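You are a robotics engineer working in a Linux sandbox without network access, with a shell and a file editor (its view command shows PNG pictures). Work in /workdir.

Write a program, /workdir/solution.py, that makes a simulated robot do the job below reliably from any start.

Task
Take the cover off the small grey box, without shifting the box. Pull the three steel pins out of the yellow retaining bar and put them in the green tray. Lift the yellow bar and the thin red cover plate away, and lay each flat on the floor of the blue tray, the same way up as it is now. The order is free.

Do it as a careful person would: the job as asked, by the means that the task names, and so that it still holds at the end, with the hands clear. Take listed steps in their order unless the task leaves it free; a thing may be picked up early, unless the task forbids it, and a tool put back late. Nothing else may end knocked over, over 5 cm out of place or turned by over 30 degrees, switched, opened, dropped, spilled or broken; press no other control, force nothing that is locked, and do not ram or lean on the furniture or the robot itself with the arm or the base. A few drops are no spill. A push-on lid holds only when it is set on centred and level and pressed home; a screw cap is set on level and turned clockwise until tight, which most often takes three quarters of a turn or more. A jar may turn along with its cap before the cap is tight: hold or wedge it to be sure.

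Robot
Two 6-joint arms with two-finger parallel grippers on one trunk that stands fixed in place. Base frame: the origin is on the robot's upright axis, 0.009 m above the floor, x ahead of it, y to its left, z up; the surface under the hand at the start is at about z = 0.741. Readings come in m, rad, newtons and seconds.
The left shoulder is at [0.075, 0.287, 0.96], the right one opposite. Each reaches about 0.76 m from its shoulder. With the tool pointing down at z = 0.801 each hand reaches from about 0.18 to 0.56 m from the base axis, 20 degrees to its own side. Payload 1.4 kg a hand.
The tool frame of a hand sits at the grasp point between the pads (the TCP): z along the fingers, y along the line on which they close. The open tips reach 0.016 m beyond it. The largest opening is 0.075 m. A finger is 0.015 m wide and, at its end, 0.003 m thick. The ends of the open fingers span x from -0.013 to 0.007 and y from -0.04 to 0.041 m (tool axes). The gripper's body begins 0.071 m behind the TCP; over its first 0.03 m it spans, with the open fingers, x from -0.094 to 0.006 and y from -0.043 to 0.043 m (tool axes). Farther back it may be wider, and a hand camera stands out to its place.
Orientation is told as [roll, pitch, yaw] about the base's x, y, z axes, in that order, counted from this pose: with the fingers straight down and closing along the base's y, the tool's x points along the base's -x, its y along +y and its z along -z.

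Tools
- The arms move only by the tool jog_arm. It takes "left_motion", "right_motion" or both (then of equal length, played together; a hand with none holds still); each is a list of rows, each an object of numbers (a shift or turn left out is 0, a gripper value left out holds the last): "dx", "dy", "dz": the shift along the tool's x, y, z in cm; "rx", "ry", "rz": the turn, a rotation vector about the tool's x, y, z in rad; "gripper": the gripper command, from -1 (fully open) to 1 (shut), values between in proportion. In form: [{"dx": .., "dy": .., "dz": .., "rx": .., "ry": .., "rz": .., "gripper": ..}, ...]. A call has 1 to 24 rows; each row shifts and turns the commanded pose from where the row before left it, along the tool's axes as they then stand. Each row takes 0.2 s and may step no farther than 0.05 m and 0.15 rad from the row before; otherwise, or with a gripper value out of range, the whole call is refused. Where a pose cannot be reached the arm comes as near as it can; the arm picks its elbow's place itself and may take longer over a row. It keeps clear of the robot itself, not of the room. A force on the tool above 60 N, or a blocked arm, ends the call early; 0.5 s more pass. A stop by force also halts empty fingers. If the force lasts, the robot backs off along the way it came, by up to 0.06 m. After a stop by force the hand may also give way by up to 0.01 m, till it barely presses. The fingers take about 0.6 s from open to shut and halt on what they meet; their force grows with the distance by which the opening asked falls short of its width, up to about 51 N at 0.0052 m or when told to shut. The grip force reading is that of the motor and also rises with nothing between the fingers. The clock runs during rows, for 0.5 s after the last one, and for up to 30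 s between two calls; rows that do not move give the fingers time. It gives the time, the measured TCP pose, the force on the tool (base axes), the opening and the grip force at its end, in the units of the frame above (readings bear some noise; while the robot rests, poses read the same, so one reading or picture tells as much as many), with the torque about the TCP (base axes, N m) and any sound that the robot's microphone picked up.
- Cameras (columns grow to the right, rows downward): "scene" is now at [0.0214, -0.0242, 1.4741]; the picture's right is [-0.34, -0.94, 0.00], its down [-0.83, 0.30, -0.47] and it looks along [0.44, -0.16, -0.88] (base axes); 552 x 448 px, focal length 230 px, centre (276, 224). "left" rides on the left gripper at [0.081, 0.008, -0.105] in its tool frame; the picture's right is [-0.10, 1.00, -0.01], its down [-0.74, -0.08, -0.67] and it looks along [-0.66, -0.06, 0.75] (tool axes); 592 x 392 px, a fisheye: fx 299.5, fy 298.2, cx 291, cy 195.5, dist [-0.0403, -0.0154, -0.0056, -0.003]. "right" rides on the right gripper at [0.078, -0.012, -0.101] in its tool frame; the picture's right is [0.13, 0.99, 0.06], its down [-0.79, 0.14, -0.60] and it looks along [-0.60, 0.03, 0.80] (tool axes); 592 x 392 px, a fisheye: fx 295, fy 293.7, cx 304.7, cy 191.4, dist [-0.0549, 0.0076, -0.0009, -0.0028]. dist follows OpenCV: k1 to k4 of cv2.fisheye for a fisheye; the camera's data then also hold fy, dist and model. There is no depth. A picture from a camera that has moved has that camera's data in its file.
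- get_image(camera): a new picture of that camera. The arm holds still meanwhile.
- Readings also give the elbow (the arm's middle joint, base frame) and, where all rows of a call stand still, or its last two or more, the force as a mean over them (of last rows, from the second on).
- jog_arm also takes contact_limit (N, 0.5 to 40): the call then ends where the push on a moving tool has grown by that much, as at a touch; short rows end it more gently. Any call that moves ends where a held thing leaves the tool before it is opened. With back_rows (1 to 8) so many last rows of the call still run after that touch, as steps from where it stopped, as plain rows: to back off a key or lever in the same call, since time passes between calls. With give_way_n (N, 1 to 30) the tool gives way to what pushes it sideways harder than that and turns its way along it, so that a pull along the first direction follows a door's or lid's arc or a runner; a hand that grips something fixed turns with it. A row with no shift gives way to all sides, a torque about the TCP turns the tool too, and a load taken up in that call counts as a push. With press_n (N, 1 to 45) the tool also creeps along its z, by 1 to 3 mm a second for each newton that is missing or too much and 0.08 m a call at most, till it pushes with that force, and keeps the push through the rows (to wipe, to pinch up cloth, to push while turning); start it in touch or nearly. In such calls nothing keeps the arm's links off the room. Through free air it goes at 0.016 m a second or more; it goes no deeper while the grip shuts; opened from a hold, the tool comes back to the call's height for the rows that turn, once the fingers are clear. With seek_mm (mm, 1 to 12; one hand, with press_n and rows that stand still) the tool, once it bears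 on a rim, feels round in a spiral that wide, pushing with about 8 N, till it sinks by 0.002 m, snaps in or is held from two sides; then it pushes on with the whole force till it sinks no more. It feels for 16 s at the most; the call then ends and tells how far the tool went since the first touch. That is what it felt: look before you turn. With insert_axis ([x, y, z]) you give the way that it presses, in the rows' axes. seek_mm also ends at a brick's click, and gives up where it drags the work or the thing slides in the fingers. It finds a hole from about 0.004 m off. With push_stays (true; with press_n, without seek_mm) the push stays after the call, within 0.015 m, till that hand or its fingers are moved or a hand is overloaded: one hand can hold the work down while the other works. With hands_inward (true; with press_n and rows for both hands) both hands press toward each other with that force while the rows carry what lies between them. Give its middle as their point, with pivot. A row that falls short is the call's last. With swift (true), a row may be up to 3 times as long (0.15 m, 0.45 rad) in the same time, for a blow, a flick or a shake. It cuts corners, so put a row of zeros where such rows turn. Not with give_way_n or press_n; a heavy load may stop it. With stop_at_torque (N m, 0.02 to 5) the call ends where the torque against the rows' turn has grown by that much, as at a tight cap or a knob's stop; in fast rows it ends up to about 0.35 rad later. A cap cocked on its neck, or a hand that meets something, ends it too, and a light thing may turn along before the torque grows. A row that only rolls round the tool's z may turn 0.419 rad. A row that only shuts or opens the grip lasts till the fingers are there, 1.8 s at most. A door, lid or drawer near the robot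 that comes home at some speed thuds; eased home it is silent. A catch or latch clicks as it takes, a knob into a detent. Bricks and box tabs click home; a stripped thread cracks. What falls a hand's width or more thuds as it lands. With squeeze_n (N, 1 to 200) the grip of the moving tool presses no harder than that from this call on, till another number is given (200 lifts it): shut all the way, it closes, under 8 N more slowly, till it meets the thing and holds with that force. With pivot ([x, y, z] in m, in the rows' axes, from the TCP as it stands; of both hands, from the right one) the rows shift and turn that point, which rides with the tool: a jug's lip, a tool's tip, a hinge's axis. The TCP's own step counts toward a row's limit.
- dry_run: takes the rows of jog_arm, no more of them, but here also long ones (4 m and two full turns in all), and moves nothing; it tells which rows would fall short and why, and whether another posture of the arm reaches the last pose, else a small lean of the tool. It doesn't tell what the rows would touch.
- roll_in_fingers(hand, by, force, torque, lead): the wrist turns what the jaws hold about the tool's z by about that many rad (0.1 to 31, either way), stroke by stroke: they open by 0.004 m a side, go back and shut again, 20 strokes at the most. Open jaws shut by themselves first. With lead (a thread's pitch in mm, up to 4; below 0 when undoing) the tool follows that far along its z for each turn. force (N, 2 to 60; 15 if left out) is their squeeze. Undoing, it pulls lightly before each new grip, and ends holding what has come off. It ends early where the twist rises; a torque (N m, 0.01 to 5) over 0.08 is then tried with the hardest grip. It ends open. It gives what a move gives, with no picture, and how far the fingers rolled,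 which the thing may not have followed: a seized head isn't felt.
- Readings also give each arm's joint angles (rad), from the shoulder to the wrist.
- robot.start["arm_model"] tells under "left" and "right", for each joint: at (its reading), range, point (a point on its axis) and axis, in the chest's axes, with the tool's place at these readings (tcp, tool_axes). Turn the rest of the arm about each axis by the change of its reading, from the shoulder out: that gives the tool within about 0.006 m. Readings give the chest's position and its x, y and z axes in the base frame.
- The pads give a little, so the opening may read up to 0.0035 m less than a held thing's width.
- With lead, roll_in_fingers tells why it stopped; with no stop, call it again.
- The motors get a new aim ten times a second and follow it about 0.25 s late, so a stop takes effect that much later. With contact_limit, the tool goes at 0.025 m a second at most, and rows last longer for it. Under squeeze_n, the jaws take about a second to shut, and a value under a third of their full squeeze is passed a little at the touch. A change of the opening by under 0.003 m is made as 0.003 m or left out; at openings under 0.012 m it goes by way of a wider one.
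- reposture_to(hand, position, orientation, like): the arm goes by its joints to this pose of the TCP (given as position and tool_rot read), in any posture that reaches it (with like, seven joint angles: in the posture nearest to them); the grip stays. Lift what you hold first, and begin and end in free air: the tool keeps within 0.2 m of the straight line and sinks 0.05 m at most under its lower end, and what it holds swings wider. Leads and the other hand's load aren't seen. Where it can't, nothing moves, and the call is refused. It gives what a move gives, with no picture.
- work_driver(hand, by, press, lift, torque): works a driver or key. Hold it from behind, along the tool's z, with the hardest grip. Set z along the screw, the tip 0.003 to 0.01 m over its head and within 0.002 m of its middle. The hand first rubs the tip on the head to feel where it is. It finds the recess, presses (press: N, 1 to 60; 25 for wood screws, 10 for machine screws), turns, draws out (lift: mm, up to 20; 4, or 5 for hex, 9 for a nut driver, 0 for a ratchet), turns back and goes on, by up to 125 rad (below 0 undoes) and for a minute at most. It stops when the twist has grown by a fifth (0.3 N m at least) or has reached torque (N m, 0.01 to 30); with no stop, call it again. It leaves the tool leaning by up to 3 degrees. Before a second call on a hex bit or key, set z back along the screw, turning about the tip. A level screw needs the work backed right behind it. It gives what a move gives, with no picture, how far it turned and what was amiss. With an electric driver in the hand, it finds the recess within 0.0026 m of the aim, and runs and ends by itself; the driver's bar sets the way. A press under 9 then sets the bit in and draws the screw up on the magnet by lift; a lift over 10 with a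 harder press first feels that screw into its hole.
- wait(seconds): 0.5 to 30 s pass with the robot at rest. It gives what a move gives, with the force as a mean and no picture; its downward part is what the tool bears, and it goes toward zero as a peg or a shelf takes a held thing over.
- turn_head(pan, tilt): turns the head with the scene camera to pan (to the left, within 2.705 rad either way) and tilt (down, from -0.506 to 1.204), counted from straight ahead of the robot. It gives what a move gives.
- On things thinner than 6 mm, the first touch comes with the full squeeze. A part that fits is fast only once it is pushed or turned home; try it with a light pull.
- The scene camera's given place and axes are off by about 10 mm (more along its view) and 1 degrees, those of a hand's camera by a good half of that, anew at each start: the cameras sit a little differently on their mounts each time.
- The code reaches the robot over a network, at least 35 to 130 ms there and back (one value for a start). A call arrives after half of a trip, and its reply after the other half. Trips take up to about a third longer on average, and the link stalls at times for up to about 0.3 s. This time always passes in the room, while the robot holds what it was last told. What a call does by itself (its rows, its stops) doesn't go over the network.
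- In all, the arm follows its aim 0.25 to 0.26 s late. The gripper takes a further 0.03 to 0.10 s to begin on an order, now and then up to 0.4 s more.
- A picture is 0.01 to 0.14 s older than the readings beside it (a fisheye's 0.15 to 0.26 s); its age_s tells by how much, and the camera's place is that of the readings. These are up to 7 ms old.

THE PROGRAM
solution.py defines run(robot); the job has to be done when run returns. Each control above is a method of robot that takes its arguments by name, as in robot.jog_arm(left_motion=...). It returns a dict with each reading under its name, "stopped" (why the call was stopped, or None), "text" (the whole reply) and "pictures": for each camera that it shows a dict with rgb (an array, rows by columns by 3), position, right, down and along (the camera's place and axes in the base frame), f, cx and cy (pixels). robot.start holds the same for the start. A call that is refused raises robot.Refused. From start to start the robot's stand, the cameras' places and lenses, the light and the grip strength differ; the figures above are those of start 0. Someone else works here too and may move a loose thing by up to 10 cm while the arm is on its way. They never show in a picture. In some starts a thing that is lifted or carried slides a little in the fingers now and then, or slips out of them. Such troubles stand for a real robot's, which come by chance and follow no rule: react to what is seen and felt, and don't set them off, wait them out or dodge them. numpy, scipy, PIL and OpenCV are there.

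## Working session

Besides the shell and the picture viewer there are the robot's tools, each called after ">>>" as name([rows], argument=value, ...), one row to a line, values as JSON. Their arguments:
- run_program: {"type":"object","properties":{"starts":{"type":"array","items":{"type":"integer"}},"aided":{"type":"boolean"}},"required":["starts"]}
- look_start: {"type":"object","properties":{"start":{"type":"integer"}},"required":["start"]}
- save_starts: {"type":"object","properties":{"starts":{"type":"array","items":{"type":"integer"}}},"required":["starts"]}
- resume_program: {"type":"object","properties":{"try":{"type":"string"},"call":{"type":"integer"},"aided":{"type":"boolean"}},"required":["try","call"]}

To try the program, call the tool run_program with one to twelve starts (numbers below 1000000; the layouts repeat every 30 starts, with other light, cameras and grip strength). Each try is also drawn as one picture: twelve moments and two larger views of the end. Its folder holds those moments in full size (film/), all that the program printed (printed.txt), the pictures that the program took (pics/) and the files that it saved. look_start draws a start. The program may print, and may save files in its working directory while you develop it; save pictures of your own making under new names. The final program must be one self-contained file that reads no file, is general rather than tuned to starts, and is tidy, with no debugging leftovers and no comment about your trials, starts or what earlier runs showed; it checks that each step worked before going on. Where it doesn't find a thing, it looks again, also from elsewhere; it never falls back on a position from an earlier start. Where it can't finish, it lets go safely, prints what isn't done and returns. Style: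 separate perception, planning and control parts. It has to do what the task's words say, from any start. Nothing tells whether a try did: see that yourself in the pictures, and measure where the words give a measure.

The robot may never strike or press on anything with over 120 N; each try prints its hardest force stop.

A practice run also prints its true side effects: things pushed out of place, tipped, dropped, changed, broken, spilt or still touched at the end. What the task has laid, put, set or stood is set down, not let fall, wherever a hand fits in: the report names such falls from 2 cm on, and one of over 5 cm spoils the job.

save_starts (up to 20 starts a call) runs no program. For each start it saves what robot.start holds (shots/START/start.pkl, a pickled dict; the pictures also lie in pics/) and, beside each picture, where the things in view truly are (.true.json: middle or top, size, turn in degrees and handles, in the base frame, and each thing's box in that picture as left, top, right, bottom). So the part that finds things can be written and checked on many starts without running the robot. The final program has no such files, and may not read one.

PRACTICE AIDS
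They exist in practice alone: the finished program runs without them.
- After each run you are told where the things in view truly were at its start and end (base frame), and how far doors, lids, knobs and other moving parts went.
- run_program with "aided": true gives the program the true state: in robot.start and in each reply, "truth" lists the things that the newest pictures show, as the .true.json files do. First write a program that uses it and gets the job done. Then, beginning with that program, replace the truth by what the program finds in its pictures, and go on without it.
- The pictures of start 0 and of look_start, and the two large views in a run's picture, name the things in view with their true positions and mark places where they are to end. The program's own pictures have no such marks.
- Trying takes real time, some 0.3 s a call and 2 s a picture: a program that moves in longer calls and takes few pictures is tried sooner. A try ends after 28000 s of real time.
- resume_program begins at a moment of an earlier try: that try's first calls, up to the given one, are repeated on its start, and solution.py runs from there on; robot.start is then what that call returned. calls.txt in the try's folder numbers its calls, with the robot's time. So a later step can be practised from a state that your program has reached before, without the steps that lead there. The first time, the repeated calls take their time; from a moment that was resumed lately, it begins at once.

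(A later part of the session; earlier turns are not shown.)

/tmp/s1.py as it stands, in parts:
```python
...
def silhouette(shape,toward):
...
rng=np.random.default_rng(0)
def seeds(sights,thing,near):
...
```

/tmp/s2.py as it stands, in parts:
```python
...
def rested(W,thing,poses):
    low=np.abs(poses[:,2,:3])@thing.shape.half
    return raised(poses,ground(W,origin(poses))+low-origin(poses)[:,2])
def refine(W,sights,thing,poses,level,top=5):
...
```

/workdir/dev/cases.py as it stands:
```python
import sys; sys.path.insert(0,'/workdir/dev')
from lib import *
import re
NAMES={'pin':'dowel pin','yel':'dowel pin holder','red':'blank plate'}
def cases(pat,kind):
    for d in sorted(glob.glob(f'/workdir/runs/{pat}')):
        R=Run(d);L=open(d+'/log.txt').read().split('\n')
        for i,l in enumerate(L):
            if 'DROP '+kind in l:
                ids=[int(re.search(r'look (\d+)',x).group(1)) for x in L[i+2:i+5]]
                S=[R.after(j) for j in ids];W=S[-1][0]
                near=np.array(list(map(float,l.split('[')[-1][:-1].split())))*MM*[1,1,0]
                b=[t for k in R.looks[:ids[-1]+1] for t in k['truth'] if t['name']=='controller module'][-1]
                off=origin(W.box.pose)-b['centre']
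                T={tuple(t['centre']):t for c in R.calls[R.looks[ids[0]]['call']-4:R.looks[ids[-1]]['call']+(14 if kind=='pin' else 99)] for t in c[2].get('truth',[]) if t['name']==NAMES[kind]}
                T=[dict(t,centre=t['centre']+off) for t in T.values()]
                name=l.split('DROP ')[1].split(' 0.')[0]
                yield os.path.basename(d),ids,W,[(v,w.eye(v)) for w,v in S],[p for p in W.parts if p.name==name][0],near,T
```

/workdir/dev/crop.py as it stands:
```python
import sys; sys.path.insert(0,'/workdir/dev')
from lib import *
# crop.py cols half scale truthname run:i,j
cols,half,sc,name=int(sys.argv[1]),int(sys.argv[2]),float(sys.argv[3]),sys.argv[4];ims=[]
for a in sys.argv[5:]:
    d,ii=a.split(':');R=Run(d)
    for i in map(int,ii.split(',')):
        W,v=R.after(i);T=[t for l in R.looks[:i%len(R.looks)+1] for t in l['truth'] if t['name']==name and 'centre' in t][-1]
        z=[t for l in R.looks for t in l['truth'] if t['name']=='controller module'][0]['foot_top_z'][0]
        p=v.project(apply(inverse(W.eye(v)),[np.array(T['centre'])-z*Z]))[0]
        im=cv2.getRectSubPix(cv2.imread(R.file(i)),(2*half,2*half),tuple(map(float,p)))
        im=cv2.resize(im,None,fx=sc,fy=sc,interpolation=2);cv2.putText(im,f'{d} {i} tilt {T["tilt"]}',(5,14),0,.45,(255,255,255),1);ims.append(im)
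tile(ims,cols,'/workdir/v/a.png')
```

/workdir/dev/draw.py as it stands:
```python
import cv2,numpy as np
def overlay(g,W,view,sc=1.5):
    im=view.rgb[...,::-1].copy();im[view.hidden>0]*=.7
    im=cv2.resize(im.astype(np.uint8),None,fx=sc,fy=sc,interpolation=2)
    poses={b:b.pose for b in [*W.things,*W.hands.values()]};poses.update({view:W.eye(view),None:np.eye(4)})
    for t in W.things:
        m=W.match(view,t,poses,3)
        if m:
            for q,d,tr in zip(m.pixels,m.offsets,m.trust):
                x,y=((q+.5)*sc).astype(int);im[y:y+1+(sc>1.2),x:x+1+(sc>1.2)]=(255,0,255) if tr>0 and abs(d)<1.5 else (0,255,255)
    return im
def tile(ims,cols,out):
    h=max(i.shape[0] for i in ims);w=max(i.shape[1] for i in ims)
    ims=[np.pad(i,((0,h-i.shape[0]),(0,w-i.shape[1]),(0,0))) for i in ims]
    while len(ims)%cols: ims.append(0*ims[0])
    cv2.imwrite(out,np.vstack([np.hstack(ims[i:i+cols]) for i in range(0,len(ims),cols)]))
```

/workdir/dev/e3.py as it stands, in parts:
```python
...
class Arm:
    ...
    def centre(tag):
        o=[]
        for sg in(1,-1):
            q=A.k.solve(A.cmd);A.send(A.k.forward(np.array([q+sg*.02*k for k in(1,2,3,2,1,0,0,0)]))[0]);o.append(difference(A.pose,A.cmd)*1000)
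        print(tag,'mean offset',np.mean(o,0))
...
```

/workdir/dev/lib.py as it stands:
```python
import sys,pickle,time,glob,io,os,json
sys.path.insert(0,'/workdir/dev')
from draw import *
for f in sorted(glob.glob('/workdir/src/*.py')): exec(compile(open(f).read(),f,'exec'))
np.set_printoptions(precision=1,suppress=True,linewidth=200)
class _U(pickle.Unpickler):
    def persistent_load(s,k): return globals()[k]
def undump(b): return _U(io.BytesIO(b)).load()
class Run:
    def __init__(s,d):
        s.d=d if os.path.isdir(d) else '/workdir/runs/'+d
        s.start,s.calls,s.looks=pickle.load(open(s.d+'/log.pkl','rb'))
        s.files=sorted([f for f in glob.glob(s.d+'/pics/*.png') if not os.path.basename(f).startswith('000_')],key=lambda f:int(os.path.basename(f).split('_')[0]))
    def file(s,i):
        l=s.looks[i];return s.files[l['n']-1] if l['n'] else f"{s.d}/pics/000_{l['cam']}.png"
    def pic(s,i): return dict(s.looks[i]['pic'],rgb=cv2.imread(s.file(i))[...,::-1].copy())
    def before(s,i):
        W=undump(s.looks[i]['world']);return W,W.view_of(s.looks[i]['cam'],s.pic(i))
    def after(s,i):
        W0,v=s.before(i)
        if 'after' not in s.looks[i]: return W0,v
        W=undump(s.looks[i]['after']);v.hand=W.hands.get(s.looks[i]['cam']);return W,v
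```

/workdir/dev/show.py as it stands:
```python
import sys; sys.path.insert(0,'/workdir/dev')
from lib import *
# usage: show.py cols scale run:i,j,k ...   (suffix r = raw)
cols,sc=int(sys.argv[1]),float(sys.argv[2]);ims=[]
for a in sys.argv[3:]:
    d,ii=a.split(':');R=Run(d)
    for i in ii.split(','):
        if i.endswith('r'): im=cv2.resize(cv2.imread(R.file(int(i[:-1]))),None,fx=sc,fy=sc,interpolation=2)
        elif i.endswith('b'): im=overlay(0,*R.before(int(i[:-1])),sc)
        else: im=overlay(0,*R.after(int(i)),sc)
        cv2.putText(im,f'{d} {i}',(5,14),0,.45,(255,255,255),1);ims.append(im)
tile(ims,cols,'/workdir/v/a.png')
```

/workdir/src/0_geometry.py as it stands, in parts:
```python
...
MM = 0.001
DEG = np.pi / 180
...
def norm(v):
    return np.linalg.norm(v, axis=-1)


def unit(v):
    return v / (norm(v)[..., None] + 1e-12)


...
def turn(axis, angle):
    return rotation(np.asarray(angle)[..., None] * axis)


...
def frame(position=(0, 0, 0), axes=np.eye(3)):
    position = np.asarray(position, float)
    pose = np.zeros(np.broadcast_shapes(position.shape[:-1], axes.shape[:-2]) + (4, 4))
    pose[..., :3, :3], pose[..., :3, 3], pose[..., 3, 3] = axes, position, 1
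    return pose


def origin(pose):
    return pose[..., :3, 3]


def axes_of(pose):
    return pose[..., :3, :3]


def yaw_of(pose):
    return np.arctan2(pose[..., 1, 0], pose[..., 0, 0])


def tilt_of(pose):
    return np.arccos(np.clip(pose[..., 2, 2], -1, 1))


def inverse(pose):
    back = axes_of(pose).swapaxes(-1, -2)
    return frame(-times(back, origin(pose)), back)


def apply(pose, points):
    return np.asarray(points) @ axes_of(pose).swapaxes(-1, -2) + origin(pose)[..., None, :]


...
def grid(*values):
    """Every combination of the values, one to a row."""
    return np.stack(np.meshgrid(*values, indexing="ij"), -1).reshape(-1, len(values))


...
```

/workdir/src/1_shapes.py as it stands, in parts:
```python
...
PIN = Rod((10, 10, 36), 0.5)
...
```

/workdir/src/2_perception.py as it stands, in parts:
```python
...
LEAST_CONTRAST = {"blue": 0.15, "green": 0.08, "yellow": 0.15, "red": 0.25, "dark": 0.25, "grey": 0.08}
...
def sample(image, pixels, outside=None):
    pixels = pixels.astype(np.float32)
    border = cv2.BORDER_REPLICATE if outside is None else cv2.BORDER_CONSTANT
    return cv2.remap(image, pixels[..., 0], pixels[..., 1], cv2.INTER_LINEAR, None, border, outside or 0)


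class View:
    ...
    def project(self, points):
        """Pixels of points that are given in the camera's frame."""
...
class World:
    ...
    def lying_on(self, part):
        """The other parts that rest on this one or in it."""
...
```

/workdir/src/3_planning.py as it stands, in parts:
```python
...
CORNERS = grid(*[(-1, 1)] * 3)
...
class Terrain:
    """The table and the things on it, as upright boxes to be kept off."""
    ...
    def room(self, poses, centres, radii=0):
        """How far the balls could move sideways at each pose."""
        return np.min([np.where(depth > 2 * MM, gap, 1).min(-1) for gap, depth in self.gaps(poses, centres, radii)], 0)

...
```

View /workdir/v/a.png

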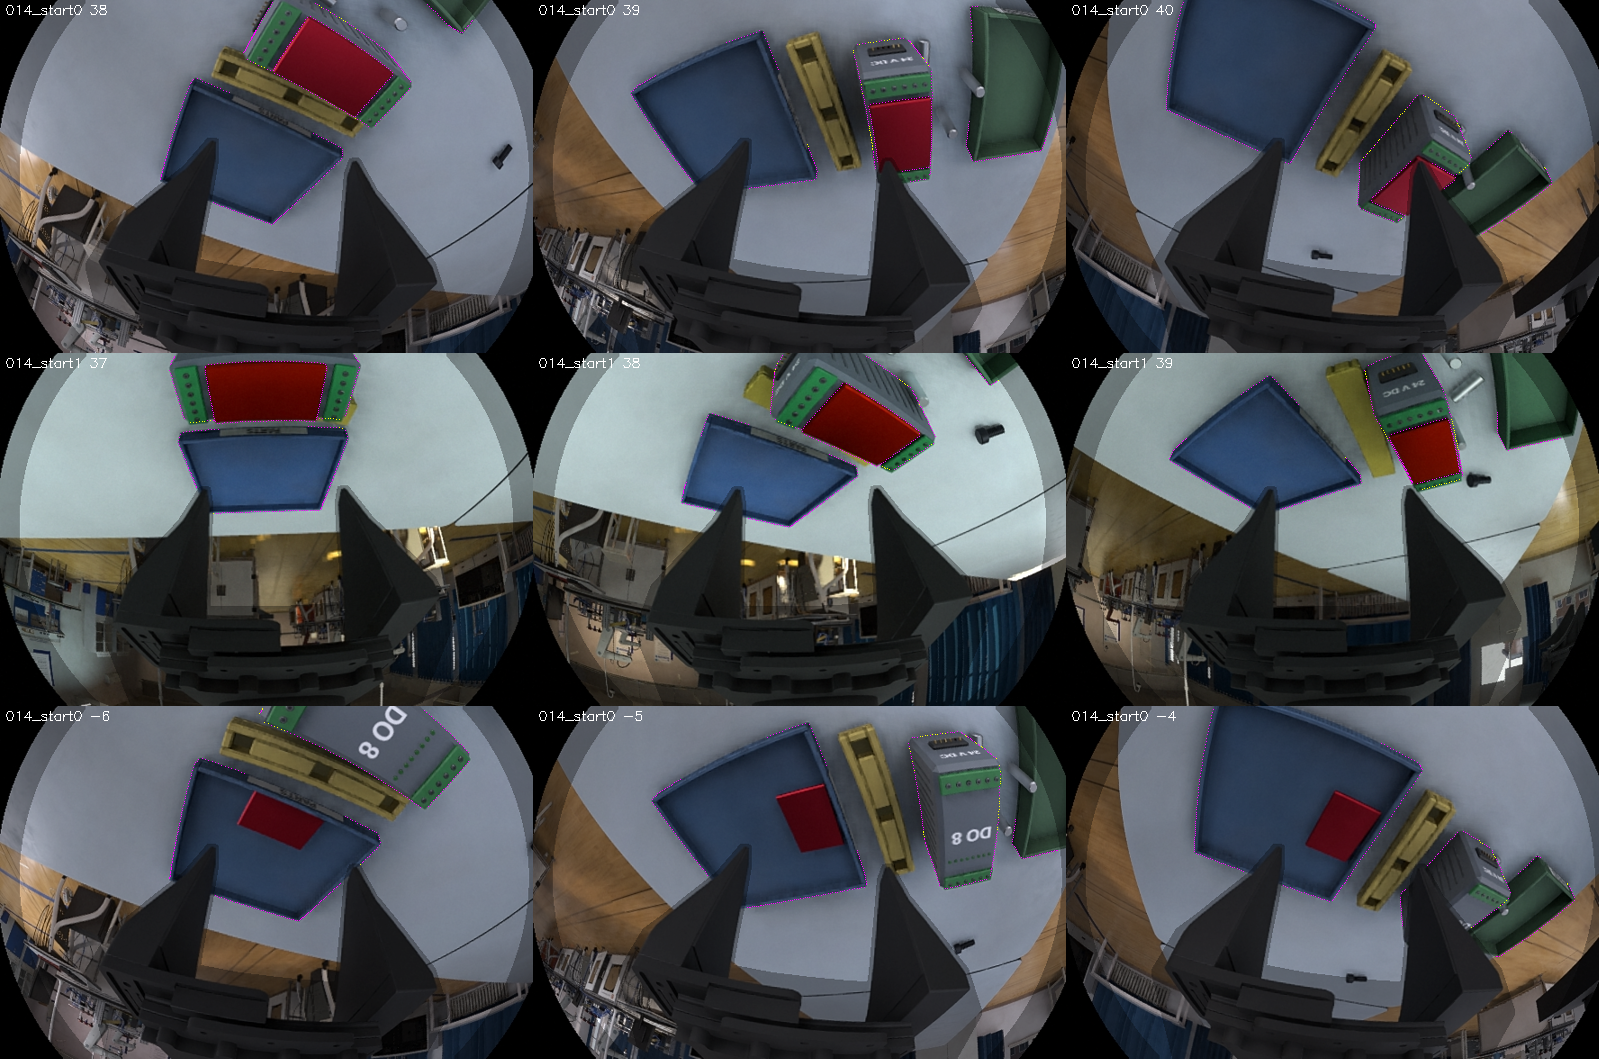

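```bash
cd /workdir && cat > /tmp/s3.py <<'E'
import sys; sys.path.insert(0,'/tmp')
import s1,s2
from s2 import *
def rays(view):
    rows,cols=np.indices(view.hidden.shape);flat=(np.dstack([cols,rows])-view.centre)/view.focal
    ang=np.linspace(0,1.25,100);bent=(view.project(turn(Y,ang)@Z)[:,0]-view.centre[0])/view.focal[0]
    a=np.interp(norm(flat),bent,ang)[...,None]
    return np.dstack([unit(flat)*np.sin(a),np.cos(a)])
def depthmap(W,view,eye):
    r=rays(view);d=np.where(view.hidden>0,0,9.)
    for t in W.things:
        into=inverse(t.pose)@eye;rr=r@axes_of(into).T+1e-12
        for m,h in t.shape.boxes:
            e=origin(into)-m;lo,hi=(-h-e)/rr,(h-e)/rr
            en,le=np.minimum(lo,hi).max(-1),np.maximum(lo,hi).min(-1)
            d=np.minimum(d,np.where((en<le)&(le>0),en,9))
    z=origin(eye)[2]+d*(r@axes_of(eye)[2])
    return cv2.erode(np.float32(d),np.ones((3,3))),cv2.erode(np.float32(np.where(z>6*MM,0,d)),np.ones((7,7)))
MASK=0
def score(sights,thing,poses,reach):
    total=0
    for view,eye,depth in sights:
        into=inverse(eye)@poses
        p,n=silhouette(thing.shape,origin(inverse(into)))
        A,B=(apply(into,p+s*reach*n) for s in(-1,1));a,b=view.project(A),view.project(B)
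        drop=(sample(view.maps[thing.colour],a)-sample(view.maps[thing.colour],b))/LEAST_CONTRAST[thing.colour]
        if thing.colour=='grey': drop=np.abs(drop).max(-1)
        seen=sample(depth[MASK],b,0)>norm(B)-4*MM
        total=total+((np.tanh(drop/SAT)-NEU)*seen).mean(1)
    return total/len(sights)
SAT,NEU=2.5,.35
s2.score=score
if __name__=='__main__':
  for kind in ('yel','red'):
    for d,ids,W,S,part,near,T in cases('014*',kind):
        t0=time.time();sd=seeds(S,part,near);t=T[-1];o=''
        S=[(v,e,depthmap(W,v,e)) for v,e in S]
        lv=frame(origin(sd),turn(Z,rng.uniform(0,7,len(sd)))@turn(X,rng.integers(2,size=len(sd))*np.pi/2))
        for level,st in ((1,rested(W,part,lv)),(0,sd)):
            p,s=refine(W,S,part,st,level)
            o+=f" | {s:.3f} {(origin(p)-t['centre'])*1e3} tilt {tilt_of(p)/DEG:.0f} dyaw {(yaw_of(p)/DEG-t['yaw']+90)%180-90:.0f}"
        print(d[9:],kind,t['tilt'],o,f"cpu {time.time()-t0:.1f}")
E
cat > /tmp/s4.py <<'E'
import sys; sys.path.insert(0,'/tmp')
import s3
from s3 import *
s3.MASK=int(sys.argv[1])
ok=0
for d,ids,W,S,part,near,T in cases('014*','pin'):
    t0=time.time();S=[(v,e,depthmap(W,v,e)) for v,e in S]
    x,y,k=grid(np.arange(-90,91,3)*MM,np.arange(-90,91,3)*MM,np.arange(13)).T
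    P=rested(W,part,frame(near+np.c_[x,y,0*x],turn(Z,k*15*DEG)@turn(X,(k>0)*np.pi/2)))
    P=P[Terrain(W.things).room(P,PIN.half*CORNERS*[.7,.7,1])>0]
    p,s=refine(W,S,part,P,1,2)
    t=min(T,key=lambda t:norm(origin(p)-t['centre']));e=norm(origin(p)-t['centre'])*1e3;ok+=e<4
    print(sys.argv[1],d[9:],ids[0],f"{s:.2f} err {e:.0f} tilt {tilt_of(p)/DEG:.0f}/{t['tilt']} z {p[2,3]*1e3:.0f} cpu {time.time()-t0:.1f}",'' if e<4 else ('BAD',origin(p)*1e3))
print(ok)
E
OMP_NUM_THREADS=1 python3 /tmp/s3.py > /tmp/o3 & OMP_NUM_THREADS=1 python3 /tmp/s4.py 1; wait; cat /tmp/o3
```

```text
1 0 12 0.27 err 5 tilt 90/90 z 5 cpu 2.4 ('BAD', array([414.7, -19.4,   5. ]))
1 0 21 0.21 err 2 tilt 90/90 z 5 cpu 2.3 
1 0 29 0.27 err 5 tilt 90/90 z 5 cpu 2.2 ('BAD', array([405.6, -18. ,   5. ]))
1 1 12 0.22 err 77 tilt 90/0 z 9 cpu 2.4 ('BAD', array([397.3, -92.4,   9.1]))
1 1 20 0.26 err 34 tilt 90/0 z 5 cpu 2.2 ('BAD', array([493.8, -16.1,   5. ]))
1 1 29 0.31 err 3 tilt 90/90 z 5 cpu 2.2 
1 10 12 0.22 err 2 tilt 0/0 z 18 cpu 2.4 
1 10 21 0.39 err 2 tilt 0/0 z 18 cpu 2.4 
1 10 30 0.36 err 2 tilt 0/0 z 18 cpu 2.2 
1 11 12 0.36 err 1 tilt 90/90 z 9 cpu 2.5 
1 11 20 0.37 err 2 tilt 90/90 z 9 cpu 2.3 
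1 11 29 0.42 err 2 tilt 90/90 z 9 cpu 2.3 
1 12 11 0.35 err 2 tilt 90/90 z 9 cpu 2.3 
1 12 19 0.37 err 1 tilt 90/90 z 9 cpu 2.3 
1 12 28 0.35 err 1 tilt 90/90 z 9 cpu 2.0 
1 13 12 0.29 err 117 tilt 90/0 z 5 cpu 2.3 ('BAD', array([ 522.6, -118.4,    5. ]))
1 13 21 0.27 err 2 tilt 0/0 z 18 cpu 2.2 
1 13 30 0.53 err 3 tilt 90/90 z 9 cpu 2.0 
1 2 11 0.37 err 0 tilt 90/90 z 5 cpu 2.2 
1 2 19 0.35 err 1 tilt 90/90 z 5 cpu 2.1 
1 2 27 0.37 err 1 tilt 90/90 z 5 cpu 2.0 
1 3 12 0.21 err 52 tilt 90/0 z 5 cpu 2.3 ('BAD', array([375.7, -52.4,   5. ]))
1 3 21 0.35 err 2 tilt 0/0 z 18 cpu 2.1 
1 3 29 0.42 err 2 tilt 0/0 z 18 cpu 2.1 
1 5 11 0.18 err 45 tilt 90/0 z 5 cpu 2.2 ('BAD', array([369. ,  20.5,   5. ]))
1 5 20 0.30 err 2 tilt 90/90 z 9 cpu 2.0 
1 5 28 0.31 err 2 tilt 90/90 z 9 cpu 1.9 
1 7 11 0.38 err 1 tilt 90/90 z 5 cpu 2.1 
1 7 20 0.40 err 1 tilt 90/90 z 5 cpu 2.0 
1 7 29 0.40 err 1 tilt 90/90 z 5 cpu 1.9 
1 8 12 0.59 err 2 tilt 90/90 z 9 cpu 2.2 
1 8 21 0.57 err 3 tilt 90/90 z 9 cpu 2.1 
1 8 29 0.59 err 3 tilt 90/90 z 9 cpu 2.0 
1 9 11 0.33 err 2 tilt 90/90 z 5 cpu 2.0 
1 9 19 0.56 err 1 tilt 90/90 z 9 cpu 1.9 
1 9 27 0.56 err 1 tilt 90/90 z 9 cpu 1.8 
29
0 yel 0  | 0.376 [-0.8 -1.1  0.1] tilt 0 dyaw -1 | 0.378 [-0.6 -0.8 -0. ] tilt 1 dyaw -1 cpu 2.4
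1 yel 180  | 0.062 [ 7.3 29.5  0.1] tilt 0 dyaw 0 | 0.182 [ 4.7 25.  12.9] tilt 27 dyaw -5 cpu 2.4
10 yel 90  | 0.230 [-0.8 -1.   0.5] tilt 90 dyaw -0 | 0.240 [-0.6 -1.   1. ] tilt 90 dyaw -0 cpu 2.5
11 yel 180  | 0.431 [ 0.4 -0.3  0.1] tilt 0 dyaw -0 | 0.453 [ 0.2 -0.7  0.9] tilt 176 dyaw -0 cpu 2.4
12 yel 90  | 0.411 [ 1.1 -1.2  0.5] tilt 90 dyaw 0 | 0.418 [ 1.5 -0.7  0.4] tilt 91 dyaw 0 cpu 2.4
13 yel 90  | 0.276 [-0.9 -1.9  0.5] tilt 90 dyaw 0 | 0.294 [-0.4 -1.1 -0. ] tilt 90 dyaw -0 cpu 2.4
2 yel 90  | 0.291 [ 1.4 -1.9  0.5] tilt 90 dyaw 2 | 0.298 [ 1.2 -2.2  0.7] tilt 89 dyaw 2 cpu 2.4
3 yel 90  | 0.406 [-0.9 -2.7 -0.4] tilt 90 dyaw -1 | 0.413 [-0.6 -2.4 -0.2] tilt 91 dyaw -1 cpu 2.4
5 yel 180  | 0.263 [1.  0.9 0. ] tilt 0 dyaw 0 | 0.273 [1.1 0.7 0.3] tilt 1 dyaw 0 cpu 2.4
7 yel 90  | 0.326 [ 0.1 -0.5  0.6] tilt 90 dyaw 0 | 0.334 [ 0.8  0.1 -0.2] tilt 90 dyaw 0 cpu 2.4
8 yel 0  | 0.365 [0.3 0.4 0. ] tilt 0 dyaw -0 | 0.367 [ 0.3  0.5 -0.3] tilt 1 dyaw 0 cpu 2.3
9 yel 4  | 0.316 [ 0.1 -1.7 -4.7] tilt 0 dyaw -0 | 0.598 [-0.3 -1.6  0. ] tilt 6 dyaw -1 cpu 2.3
0 red 0  | 0.424 [-0.9 -1.7  0.4] tilt 0 dyaw 1 | 0.426 [-2.1 -2.6  3.4] tilt 14 dyaw 1 cpu 2.8
1 red 3  | 0.102 [  8.3  13.  -15.8] tilt 0 dyaw 0 | 0.439 [ 1.6  1.1 -2.4] tilt 6 dyaw -0 cpu 2.7
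10 red 132  | -0.098 [  4.5   5.1 -14. ] tilt 0 dyaw -17 | 0.169 [-1.8 -0.9  0.8] tilt 48 dyaw 1 cpu 2.7
11 red 33  | 0.107 [  0.9   4.1 -10.9] tilt 0 dyaw -0 | 0.431 [ 0.3 -0.9  0.2] tilt 35 dyaw 1 cpu 2.7
2 red 158  | 0.134 [ 4.3  0.9 -7. ] tilt 0 dyaw 0 | 0.421 [ 0.4 -0.2 -0.6] tilt 22 dyaw -0 cpu 2.5
3 red 180  | 0.490 [-1.6 -2.8  0.3] tilt 0 dyaw -1 | 0.533 [-1.9 -2.9 -0. ] tilt 4 dyaw -1 cpu 2.6
5 red 0  | 0.024 [  7.3  12.4 -16. ] tilt 0 dyaw -1 | 0.362 [ 1.3  0.4 -1.4] tilt 3 dyaw -0 cpu 2.4
8 red 17  | 0.231 [ 0.8  2.6 -4.9] tilt 0 dyaw -2 | 0.538 [ 0.7  0.2 -0.4] tilt 19 dyaw -0 cpu 2.6
9 red 0  | 0.399 [-0.2 -0.5  0.1] tilt 0 dyaw 0 | 0.452 [ 0.7  0.4 -1.6] tilt 3 dyaw -1 cpu 2.6
```

```bash
cd /workdir && cat > /tmp/s5.py <<'E'
import sys; sys.path.insert(0,'/tmp')
from s3 import *
np.set_printoptions(precision=2)
for d,ids,W,S,part,near,T in cases('014*','yel'):
    sd=seeds(S,part,near);t=T[-1];o=''
    S=[(v,e,depthmap(W,v,e)) for v,e in S]
    p,s=refine(W,S,part,sd,0)
    if p[2,2]<-.5: p=p@frame(axes=turn(X,np.pi))
    for v,e,dep in S:
        into=inverse(e)@p;c=unit(origin(inverse(into)))[2]
        pts=apply(into,grid([-56,0,56,-38,18,38],[-2,0,2],[8*np.sign(c)])*MM).reshape(6,3,3);px=v.project(pts)
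        b=sample(v.maps['dark'],px).mean(1);seen=(sample(dep[0],px,0)>norm(pts)-4*MM).all(1)
        o+=f" | cos {c:5.2f} {np.where(seen[:3]&seen[3:],b[:3]-b[3:],np.nan)}"
    print(d[9:],t['tilt'],o)
E
OMP_NUM_THREADS=1 python3 /tmp/s5.py; OMP_NUM_THREADS=1 python3 dev/crop.py 6 110 1.25 'dowel pin holder' 014_start10:39,40,41 014_start12:36,37,38 014_start13:38,39,40 014_start2:36,37,38 014_start3:38,39,40 014_start7:38,39,40
```

```text
0 0  | cos  0.88 [0.82 0.91 0.89] | cos  0.83 [0.87 0.82 0.87] | cos  0.80 [0.83 0.81 1.04]
1 180  | cos  0.64 [  nan   nan -0.14] | cos  0.38 [nan nan nan] | cos  0.21 [0.07 0.01 0.  ]
10 90  | cos -0.26 [nan nan nan] | cos  0.07 [-0.04 -0.1  -0.16] | cos  0.64 [ 0.02  0.06 -0.02]
11 180  | cos  0.81 [-0.09   nan   nan] | cos  0.78 [-0.1  -0.02 -0.16] | cos  0.63 [-0.06 -0.05 -0.13]
12 90  | cos  0.53 [ nan  nan 0.23] | cos  0.28 [-0.02  1.02  0.16] | cos -0.07 [-0.18 -0.02  0.01]
13 90  | cos  0.62 [0.3 nan nan] | cos  0.37 [ 0.21 -0.2    nan] | cos -0.09 [ 0.32  0.05 -0.02]
2 90  | cos -0.40 [nan nan nan] | cos -0.05 [-0.55 -0.16 -0.34] | cos  0.49 [-0.16 -0.02  0.04]
3 90  | cos  0.53 [ nan  nan 0.07] | cos  0.30 [-0.27  0.25 -0.09] | cos -0.13 [ 0.06 -0.01 -0.02]
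5 180  | cos  0.76 [-0.1    nan -0.15] | cos  0.73 [-0.07  0.01 -0.09] | cos  0.62 [-0.07 -0.01 -0.07]
7 90  | cos  0.49 [0.2 nan nan] | cos  0.26 [ 0.15 -0.09 -0.31] | cos -0.22 [-0.04  0.06  0.01]
8 0  | cos  0.85 [0.57 0.64 0.7 ] | cos  0.86 [0.49 0.65 0.87] | cos  0.84 [0.75 0.91 0.99]
9 4  | cos  0.66 [0.66 0.66 0.65] | cos  0.69 [0.77 0.73 0.86] | cos  0.78 [0.7  0.94 1.16]
```

View /workdir/v/a.png

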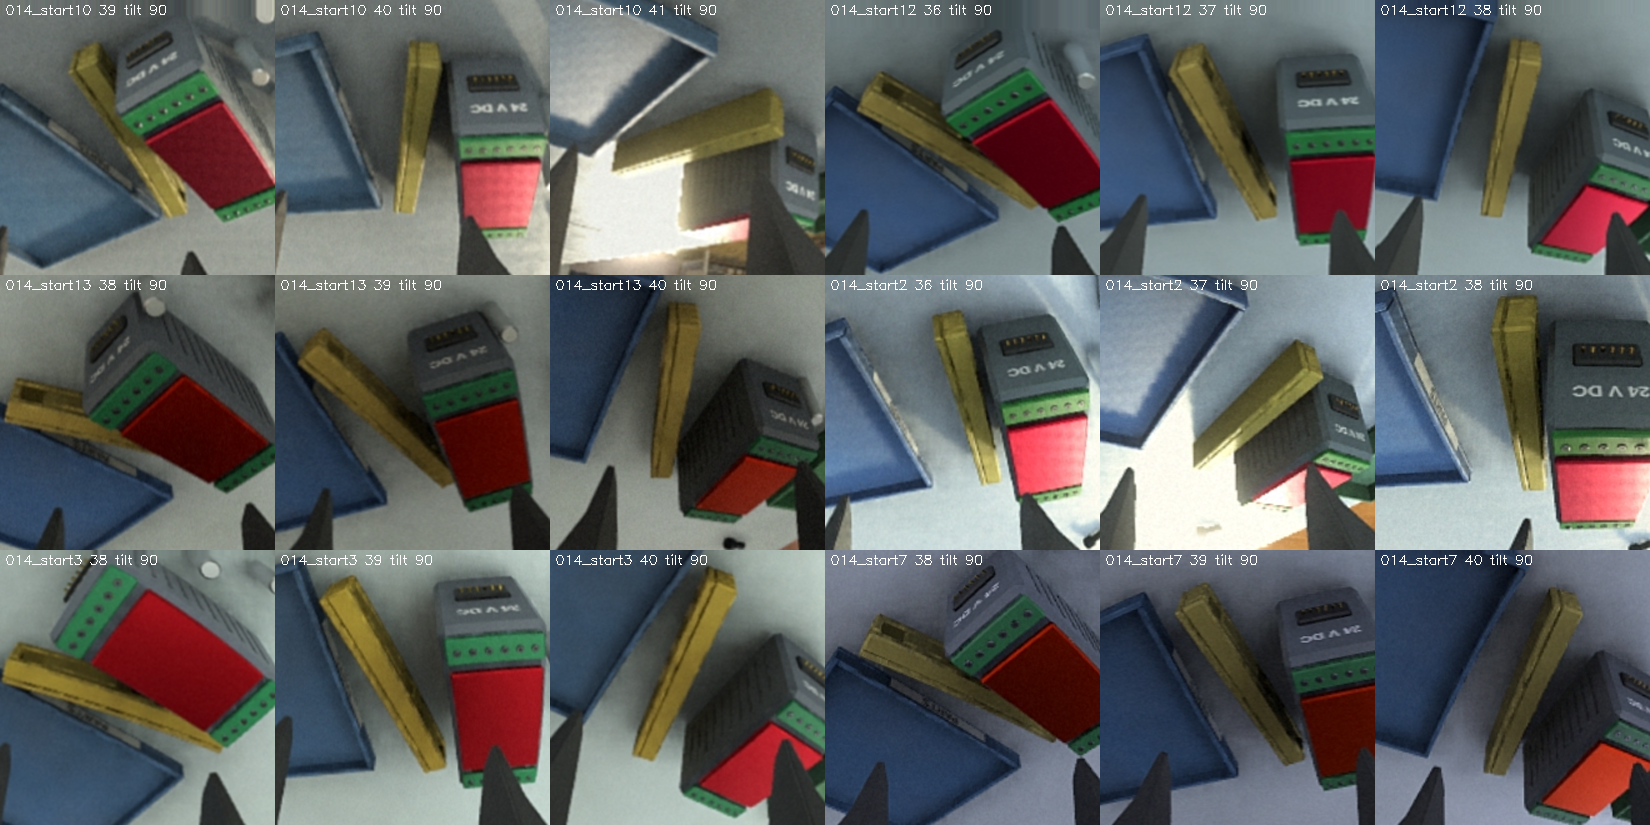

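```bash
cd /workdir && cat > /tmp/s5.py <<'E'
import sys; sys.path.insert(0,'/tmp')
from s3 import *
np.set_printoptions(precision=2)
for d,ids,W,S,part,near,T in cases('014*','yel'):
    t=T[-1]
    if t['tilt']!=90: continue
    sd=seeds(S,part,near)
    S=[(v,e,depthmap(W,v,e)) for v,e in S]
    p,s=refine(W,S,part,sd,0)
    if p[:3,2]@(origin(W.box.pose)-origin(p))<0: p=p@frame(axes=turn(X,np.pi))
    for v,e,dep in S:
        into=inverse(e)@p;c=unit(origin(inverse(into)))[1]
        pts=apply(into,grid(np.arange(-60,61,4),[12.5*np.sign(c)],np.arange(-8,8.1,1))*MM).reshape(31,-1,3);px=v.project(pts)
        seen=(sample(dep[0],px,0)>norm(pts)-4*MM).all(1)
        b=sample(v.maps['dark'],px)[seen].mean(0);r=b[2:-2]-np.maximum(b[:-4],b[4:])
        print(d[9:],f"cos {c:5.2f} {seen.sum()}",(r*100).round().astype(int))
E
OMP_NUM_THREADS=1 python3 /tmp/s5.py
```

```text
10 cos  0.73 15 [-33 -25  -9   2   4  -2  -4  -1  -1   0   1   0  -6]
10 cos  0.67 31 [-20 -11   5  11  -5 -11  -4  -2  -2  -2  -4 -15 -27]
10 cos  0.43 31 [ -8  -4  -2  -2  -4  -4  -3  -3  -6 -10 -14 -16 -13]
12 cos  0.74 19 [-43 -26  -2   7   0  -8  -6  -1  -1  -1  -4 -10 -16]
12 cos  0.72 31 [-29 -13   2  10  -2 -11  -6  -1   0  -1  -4 -14 -24]
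12 cos  0.71 31 [-27 -11  13  11 -13 -17  -4  -1  -1  -1  -5 -16 -26]
13 cos  0.73 10 [-43 -40 -16   0  -2  -9 -10  -5  -1  -1  -1  -1  -2]
13 cos  0.77 27 [-15  -8   1   2  -5  -9  -5  -1  -1  -3 -10 -21 -28]
13 cos  0.67 31 [-15   0  15   0 -18 -12  -2  -1  -1  -3 -11 -26 -39]
2 cos  0.69 2 [-14 -19  11  19 -11 -28 -12  -2  -3  -1  -3 -11 -17]
2 cos  0.68 31 [-11 -16   5  15  -5 -15  -4  -3  -3  -2  -6 -23 -34]
2 cos  0.55 31 [-10   1   7  -1  -9  -8  -3  -2  -5 -16 -33 -44 -34]
3 cos -0.83 21 [-38 -31   0  14  -4 -22 -17  -5  -1  -1  -3 -10 -19]
3 cos -0.79 31 [-29 -15   6  12  -6 -18 -10  -1  -1  -1  -3 -10 -20]
3 cos -0.79 31 [-25  -1  20   1 -22 -15  -3  -1  -1  -2 -10 -23 -29]
7 cos -0.79 14 [-45 -18   3  11  -3 -12  -4   0  -1  -2  -3  -8 -15]
7 cos -0.76 31 [-13 -13   8  13  -8 -17  -6  -1  -1   0  -4 -20 -35]
7 cos -0.76 31 [-27  -9  22   9 -22 -18  -3  -1  -1  -1  -4 -22 -36]
```

```bash
cd /workdir && cat > dev/sup.py <<'E'
import sys; sys.path.insert(0,'/workdir/dev')
from lib import *
np.set_printoptions(precision=2)
D={}
for d in sorted(sum([glob.glob(f'/workdir/runs/{a}*') for a in sys.argv[1:]],[])):
    R=Run(d)
    for j,l in enumerate(R.looks):
        if 'after' in l:
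            W=undump(l['after'])
            for t,s in W.support.items():
                if s.count>=20:
                    k=t.name[:3 if t.shape is PIN else 9]+(' held' if isinstance(t.holder,Hand) else ' covered' if t is W.plate and W.lying_on(t) else ' tray' if t.holder in(W.green,W.blue) else '')+(' scene' if l['cam']=='scene' else '')
                    D.setdefault(k,[]).append((s.share,s.count,d[14:]+f':{j}'))
for k,v in sorted(D.items()):
    print(f'{k:24}',len(v),np.percentile([x[0] for x in v],[0,1,5,20,50]),[(round(a,2),b,c) for a,b,c in sorted((float(a),b,c) for a,b,c in v)[:3]])
E
OMP_NUM_THREADS=1 python3 dev/sup.py 013; grep -h MISSING runs/013*/log.txt | sed 's/.*MISSING//;s/|.*//' | sort | uniq -c;  grep MISSING runs/013*/log.txt runs/014*/log.txt | grep 'MISSING.*\(tray\|bar\)' | cut -c1-150
```

```text
blue tray                461 [0.65 0.81 0.92 0.98 0.99] [(0.65, 84, '013_start22:28'), (0.79, 133, '013_start22:46'), (0.8, 49, '013_start15:21')]
blue tray scene          23 [0.96 0.96 0.98 1.   1.  ] [(0.96, 45, '013_start23:2'), (0.98, 45, '013_start15:2'), (0.98, 45, '013_start15:50')]
green tra                467 [0.69 0.74 0.94 1.   1.  ] [(0.69, 122, '013_start15:43'), (0.69, 119, '013_start15:39'), (0.71, 161, '013_start24:19')]
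green tra scene          23 [1. 1. 1. 1. 1.] [(1.0, 30, '013_start22:2'), (1.0, 30, '013_start22:51'), (1.0, 33, '013_start24:2')]
grey box                 522 [0.44 0.49 0.58 0.75 0.88] [(0.44, 36, '013_start18:19'), (0.46, 136, '013_start20:29'), (0.47, 72, '013_start20:38')]
grey box scene           14 [0.84 0.86 0.91 0.99 1.  ] [(0.84, 32, '013_start15:50'), (0.95, 20, '013_start15:2'), (0.97, 38, '013_start21:50')]
pin                      399 [0.52 0.62 0.71 0.82 0.89] [(0.52, 21, '013_start19:22'), (0.58, 36, '013_start21:3'), (0.59, 116, '013_start20:17')]
pin held                 119 [0.43 0.44 0.48 0.68 0.86] [(0.43, 28, '013_start21:12'), (0.43, 44, '013_start20:20'), (0.45, 20, '013_start15:9')]
pin tray                 627 [0.4  0.47 0.55 0.72 0.86] [(0.4, 57, '013_start20:51'), (0.41, 22, '013_start15:33'), (0.45, 170, '013_start19:20')]
red plate                57 [0.47 0.48 0.59 0.95 1.  ] [(0.47, 64, '013_start15:42'), (0.48, 130, '013_start15:40'), (0.49, 134, '013_start15:41')]
red plate covered        340 [0.45 0.54 0.82 0.96 1.  ] [(0.45, 56, '013_start15:11'), (0.49, 49, '013_start15:13'), (0.51, 57, '013_start15:12')]
red plate held           42 [0.77 0.79 0.84 0.98 1.  ] [(0.77, 70, '013_start15:43'), (0.82, 67, '013_start22:46'), (0.84, 73, '013_start22:45')]
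red plate tray           24 [0.98 0.99 1.   1.   1.  ] [(0.98, 54, '013_start25:51'), (1.0, 46, '013_start14:51'), (1.0, 48, '013_start21:49')]
yellow ba                344 [0.42 0.47 0.66 0.88 0.99] [(0.42, 166, '013_start15:32'), (0.44, 85, '013_start20:23'), (0.47, 68, '013_start19:20')]
yellow ba held           48 [0.68 0.75 0.94 0.99 1.  ] [(0.68, 82, '013_start15:34'), (0.83, 69, '013_start23:38'), (0.94, 83, '013_start15:36')]
yellow ba scene          12 [0.76 0.76 0.77 0.8  0.92] [(0.76, 25, '013_start20:2'), (0.79, 28, '013_start14:2'), (0.79, 24, '013_start24:2')]
yellow ba tray           140 [0.88 0.94 0.99 1.   1.  ] [(0.88, 131, '013_start24:45'), (0.93, 120, '013_start15:45'), (0.95, 118, '013_start15:46')]
yellow ba tray scene     11 [0.96 0.96 0.96 1.   1.  ] [(0.96, 26, '013_start20:52'), (0.97, 30, '013_start19:53'), (1.0, 22, '013_start22:51')]
      3  grey box 
     10  pin 1 
      1  pin 1 pin 3 
     12  pin 2 
      1  pin 2 pin 3 
      1  pin 3 
      1  pin 3 grey box 
      1  pin 3 pin 2 
      1  red plate 
```

```bash
cd /workdir && OMP_NUM_THREADS=1 python3 dev/show.py 3 1.0 013_start15:41,32 013_start20:23 013_start19:20 013_start22:28 013_start24:19
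```

```text
(no output)
```

View /workdir/v/a.png

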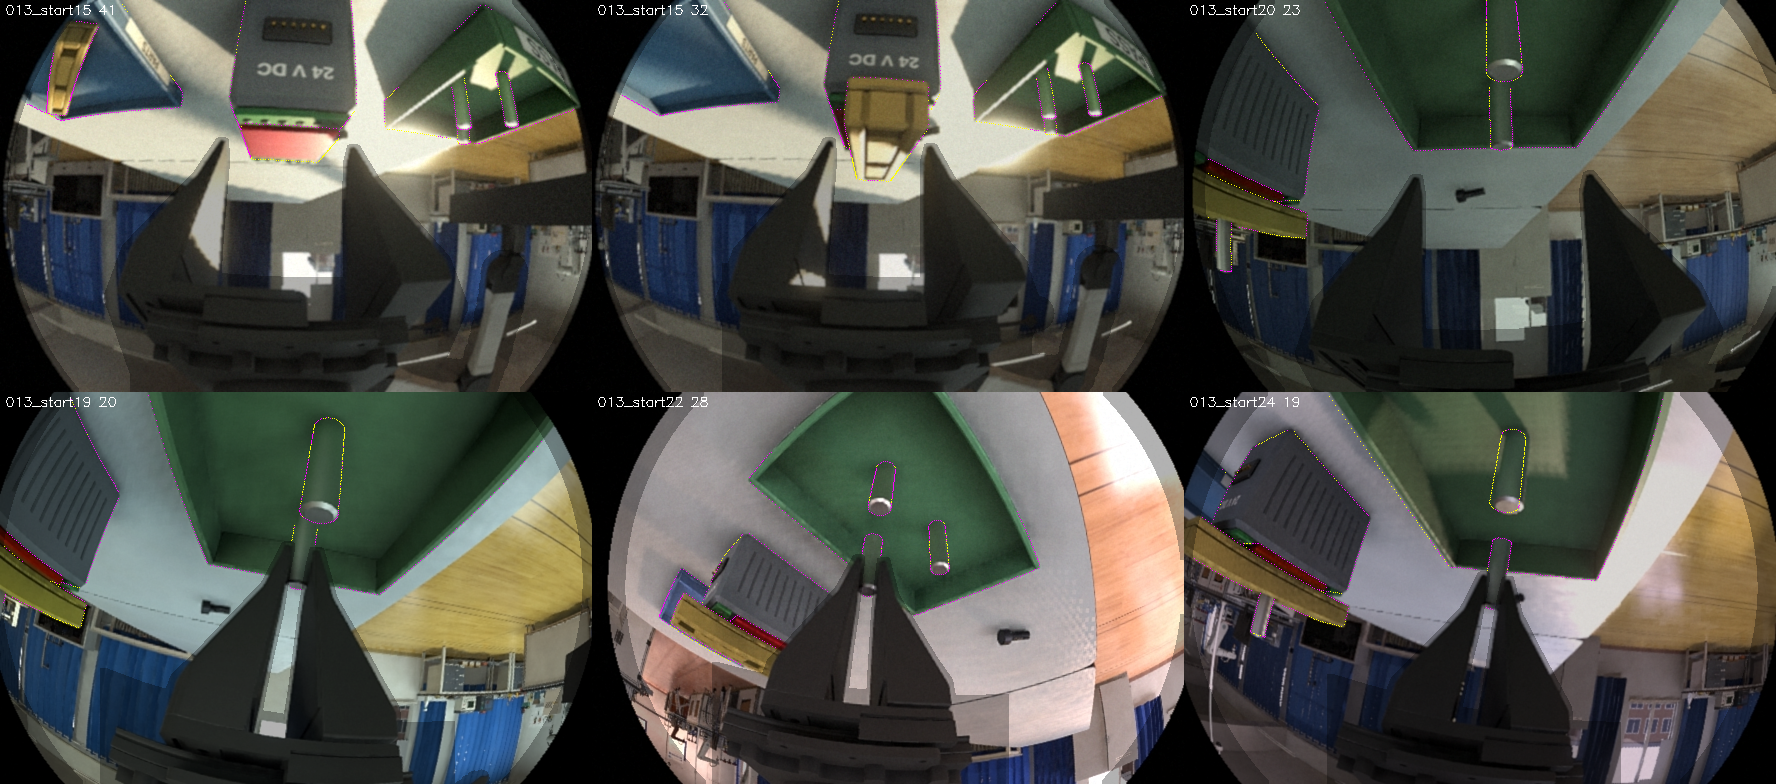

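```bash
cd /workdir && sed -i 's|return cv2.erode(np.float32(d),np.ones((3,3))),cv2.erode(np.float32(np.where(z>6\*MM,0,d)),np.ones((7,7)))|dk=view.maps["dark"];blk=dk>np.median(dk[view.hidden==0])+.9;return cv2.erode(np.float32(d),np.ones((3,3))),cv2.erode(np.float32(np.where(blk\|(z>6*MM),0,d)),np.ones((7,7))),cv2.erode(np.float32(np.where(blk,0,d)),np.ones((7,7)))|' /tmp/s3.py; OMP_NUM_THREADS=1 python3 /tmp/s4.py 1 > /tmp/o1 & OMP_NUM_THREADS=1 python3 /tmp/s4.py 2 > /tmp/o2; wait; grep -h BAD /tmp/o1 /tmp/o2; tail -qn1 /tmp/o1 /tmp/o2; grep -v BAD /tmp/o2 | awk '{printf "%s ", $4}'
```

```text
1 0 12 0.27 err 5 tilt 90/90 z 5 cpu 2.3 ('BAD', array([414.8, -19.4,   5. ]))
1 1 12 0.20 err 75 tilt 90/0 z 9 cpu 2.2 ('BAD', array([399. , -92. ,   9.1]))
1 1 20 0.24 err 38 tilt 90/0 z 5 cpu 2.1 ('BAD', array([492.9, -21.1,   5. ]))
1 13 12 0.26 err 117 tilt 90/0 z 5 cpu 2.2 ('BAD', array([ 522.5, -118.4,    5. ]))
1 13 21 0.21 err 8 tilt 0/0 z 18 cpu 2.1 ('BAD', array([444.1,  37.2,  18. ]))
1 5 11 0.18 err 44 tilt 90/0 z 5 cpu 2.2 ('BAD', array([369.4,  19.8,   5. ]))
2 0 12 0.42 err 39 tilt 90/0 z 85 cpu 2.2 ('BAD', array([419.7, -37.1,  84.9]))
2 0 21 0.31 err 41 tilt 90/0 z 85 cpu 2.0 ('BAD', array([467.9,  21.5,  85. ]))
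2 0 29 0.30 err 78 tilt 90/0 z 85 cpu 2.0 ('BAD', array([468.1,  16.6,  84.9]))
2 1 12 0.36 err 29 tilt 90/0 z 69 cpu 2.2 ('BAD', array([489.8, -25.4,  69.1]))
2 1 20 0.36 err 37 tilt 90/0 z 65 cpu 2.2 ('BAD', array([492.6,  -0.8,  65. ]))
2 1 29 0.27 err 75 tilt 90/0 z 85 cpu 2.1 ('BAD', array([503.3, -74.6,  84.9]))
2 10 12 0.38 err 94 tilt 90/0 z 30 cpu 2.2 ('BAD', array([368.5,  59.6,  30.1]))
2 11 20 0.44 err 53 tilt 90/0 z 85 cpu 2.1 ('BAD', array([431.2, -27.1,  85. ]))
2 12 11 0.40 err 29 tilt 90/90 z 30 cpu 2.2 ('BAD', array([385.9,  24.9,  30.1]))
2 12 19 0.39 err 28 tilt 90/90 z 30 cpu 2.1 ('BAD', array([387.7,  25.2,  30.1]))
2 12 28 0.37 err 70 tilt 90/0 z 85 cpu 2.0 ('BAD', array([487.3,  -7.3,  85.1]))
2 13 12 0.40 err 98 tilt 90/0 z 30 cpu 2.2 ('BAD', array([353.8,  -0.5,  30.2]))
2 13 21 0.41 err 49 tilt 90/0 z 85 cpu 2.1 ('BAD', array([455.4, -43.1,  85. ]))
2 2 19 0.45 err 39 tilt 90/137 z 30 cpu 2.1 ('BAD', array([372.2,  58.4,  30.1]))
2 2 27 0.42 err 37 tilt 90/137 z 30 cpu 2.1 ('BAD', array([375.1,  55.7,  30.1]))
2 3 12 0.38 err 101 tilt 90/0 z 30 cpu 2.2 ('BAD', array([336.9, -15. ,  30. ]))
2 3 21 0.37 err 39 tilt 90/0 z 85 cpu 2.1 ('BAD', array([518.2, -51. ,  85. ]))
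2 5 11 0.36 err 25 tilt 90/0 z 85 cpu 2.2 ('BAD', array([494.8,  33.2,  84.9]))
2 5 20 0.40 err 25 tilt 90/90 z 30 cpu 2.1 ('BAD', array([351.4,  35.5,  30.1]))
2 5 28 0.42 err 25 tilt 90/90 z 30 cpu 2.1 ('BAD', array([347.6,  39.1,  30.1]))
30
16
0.43 0.38 0.33 0.41 0.50 0.36 0.42 0.34 0.37 0.35 0.56 0.57 0.59 0.33 0.46 0.52  
```

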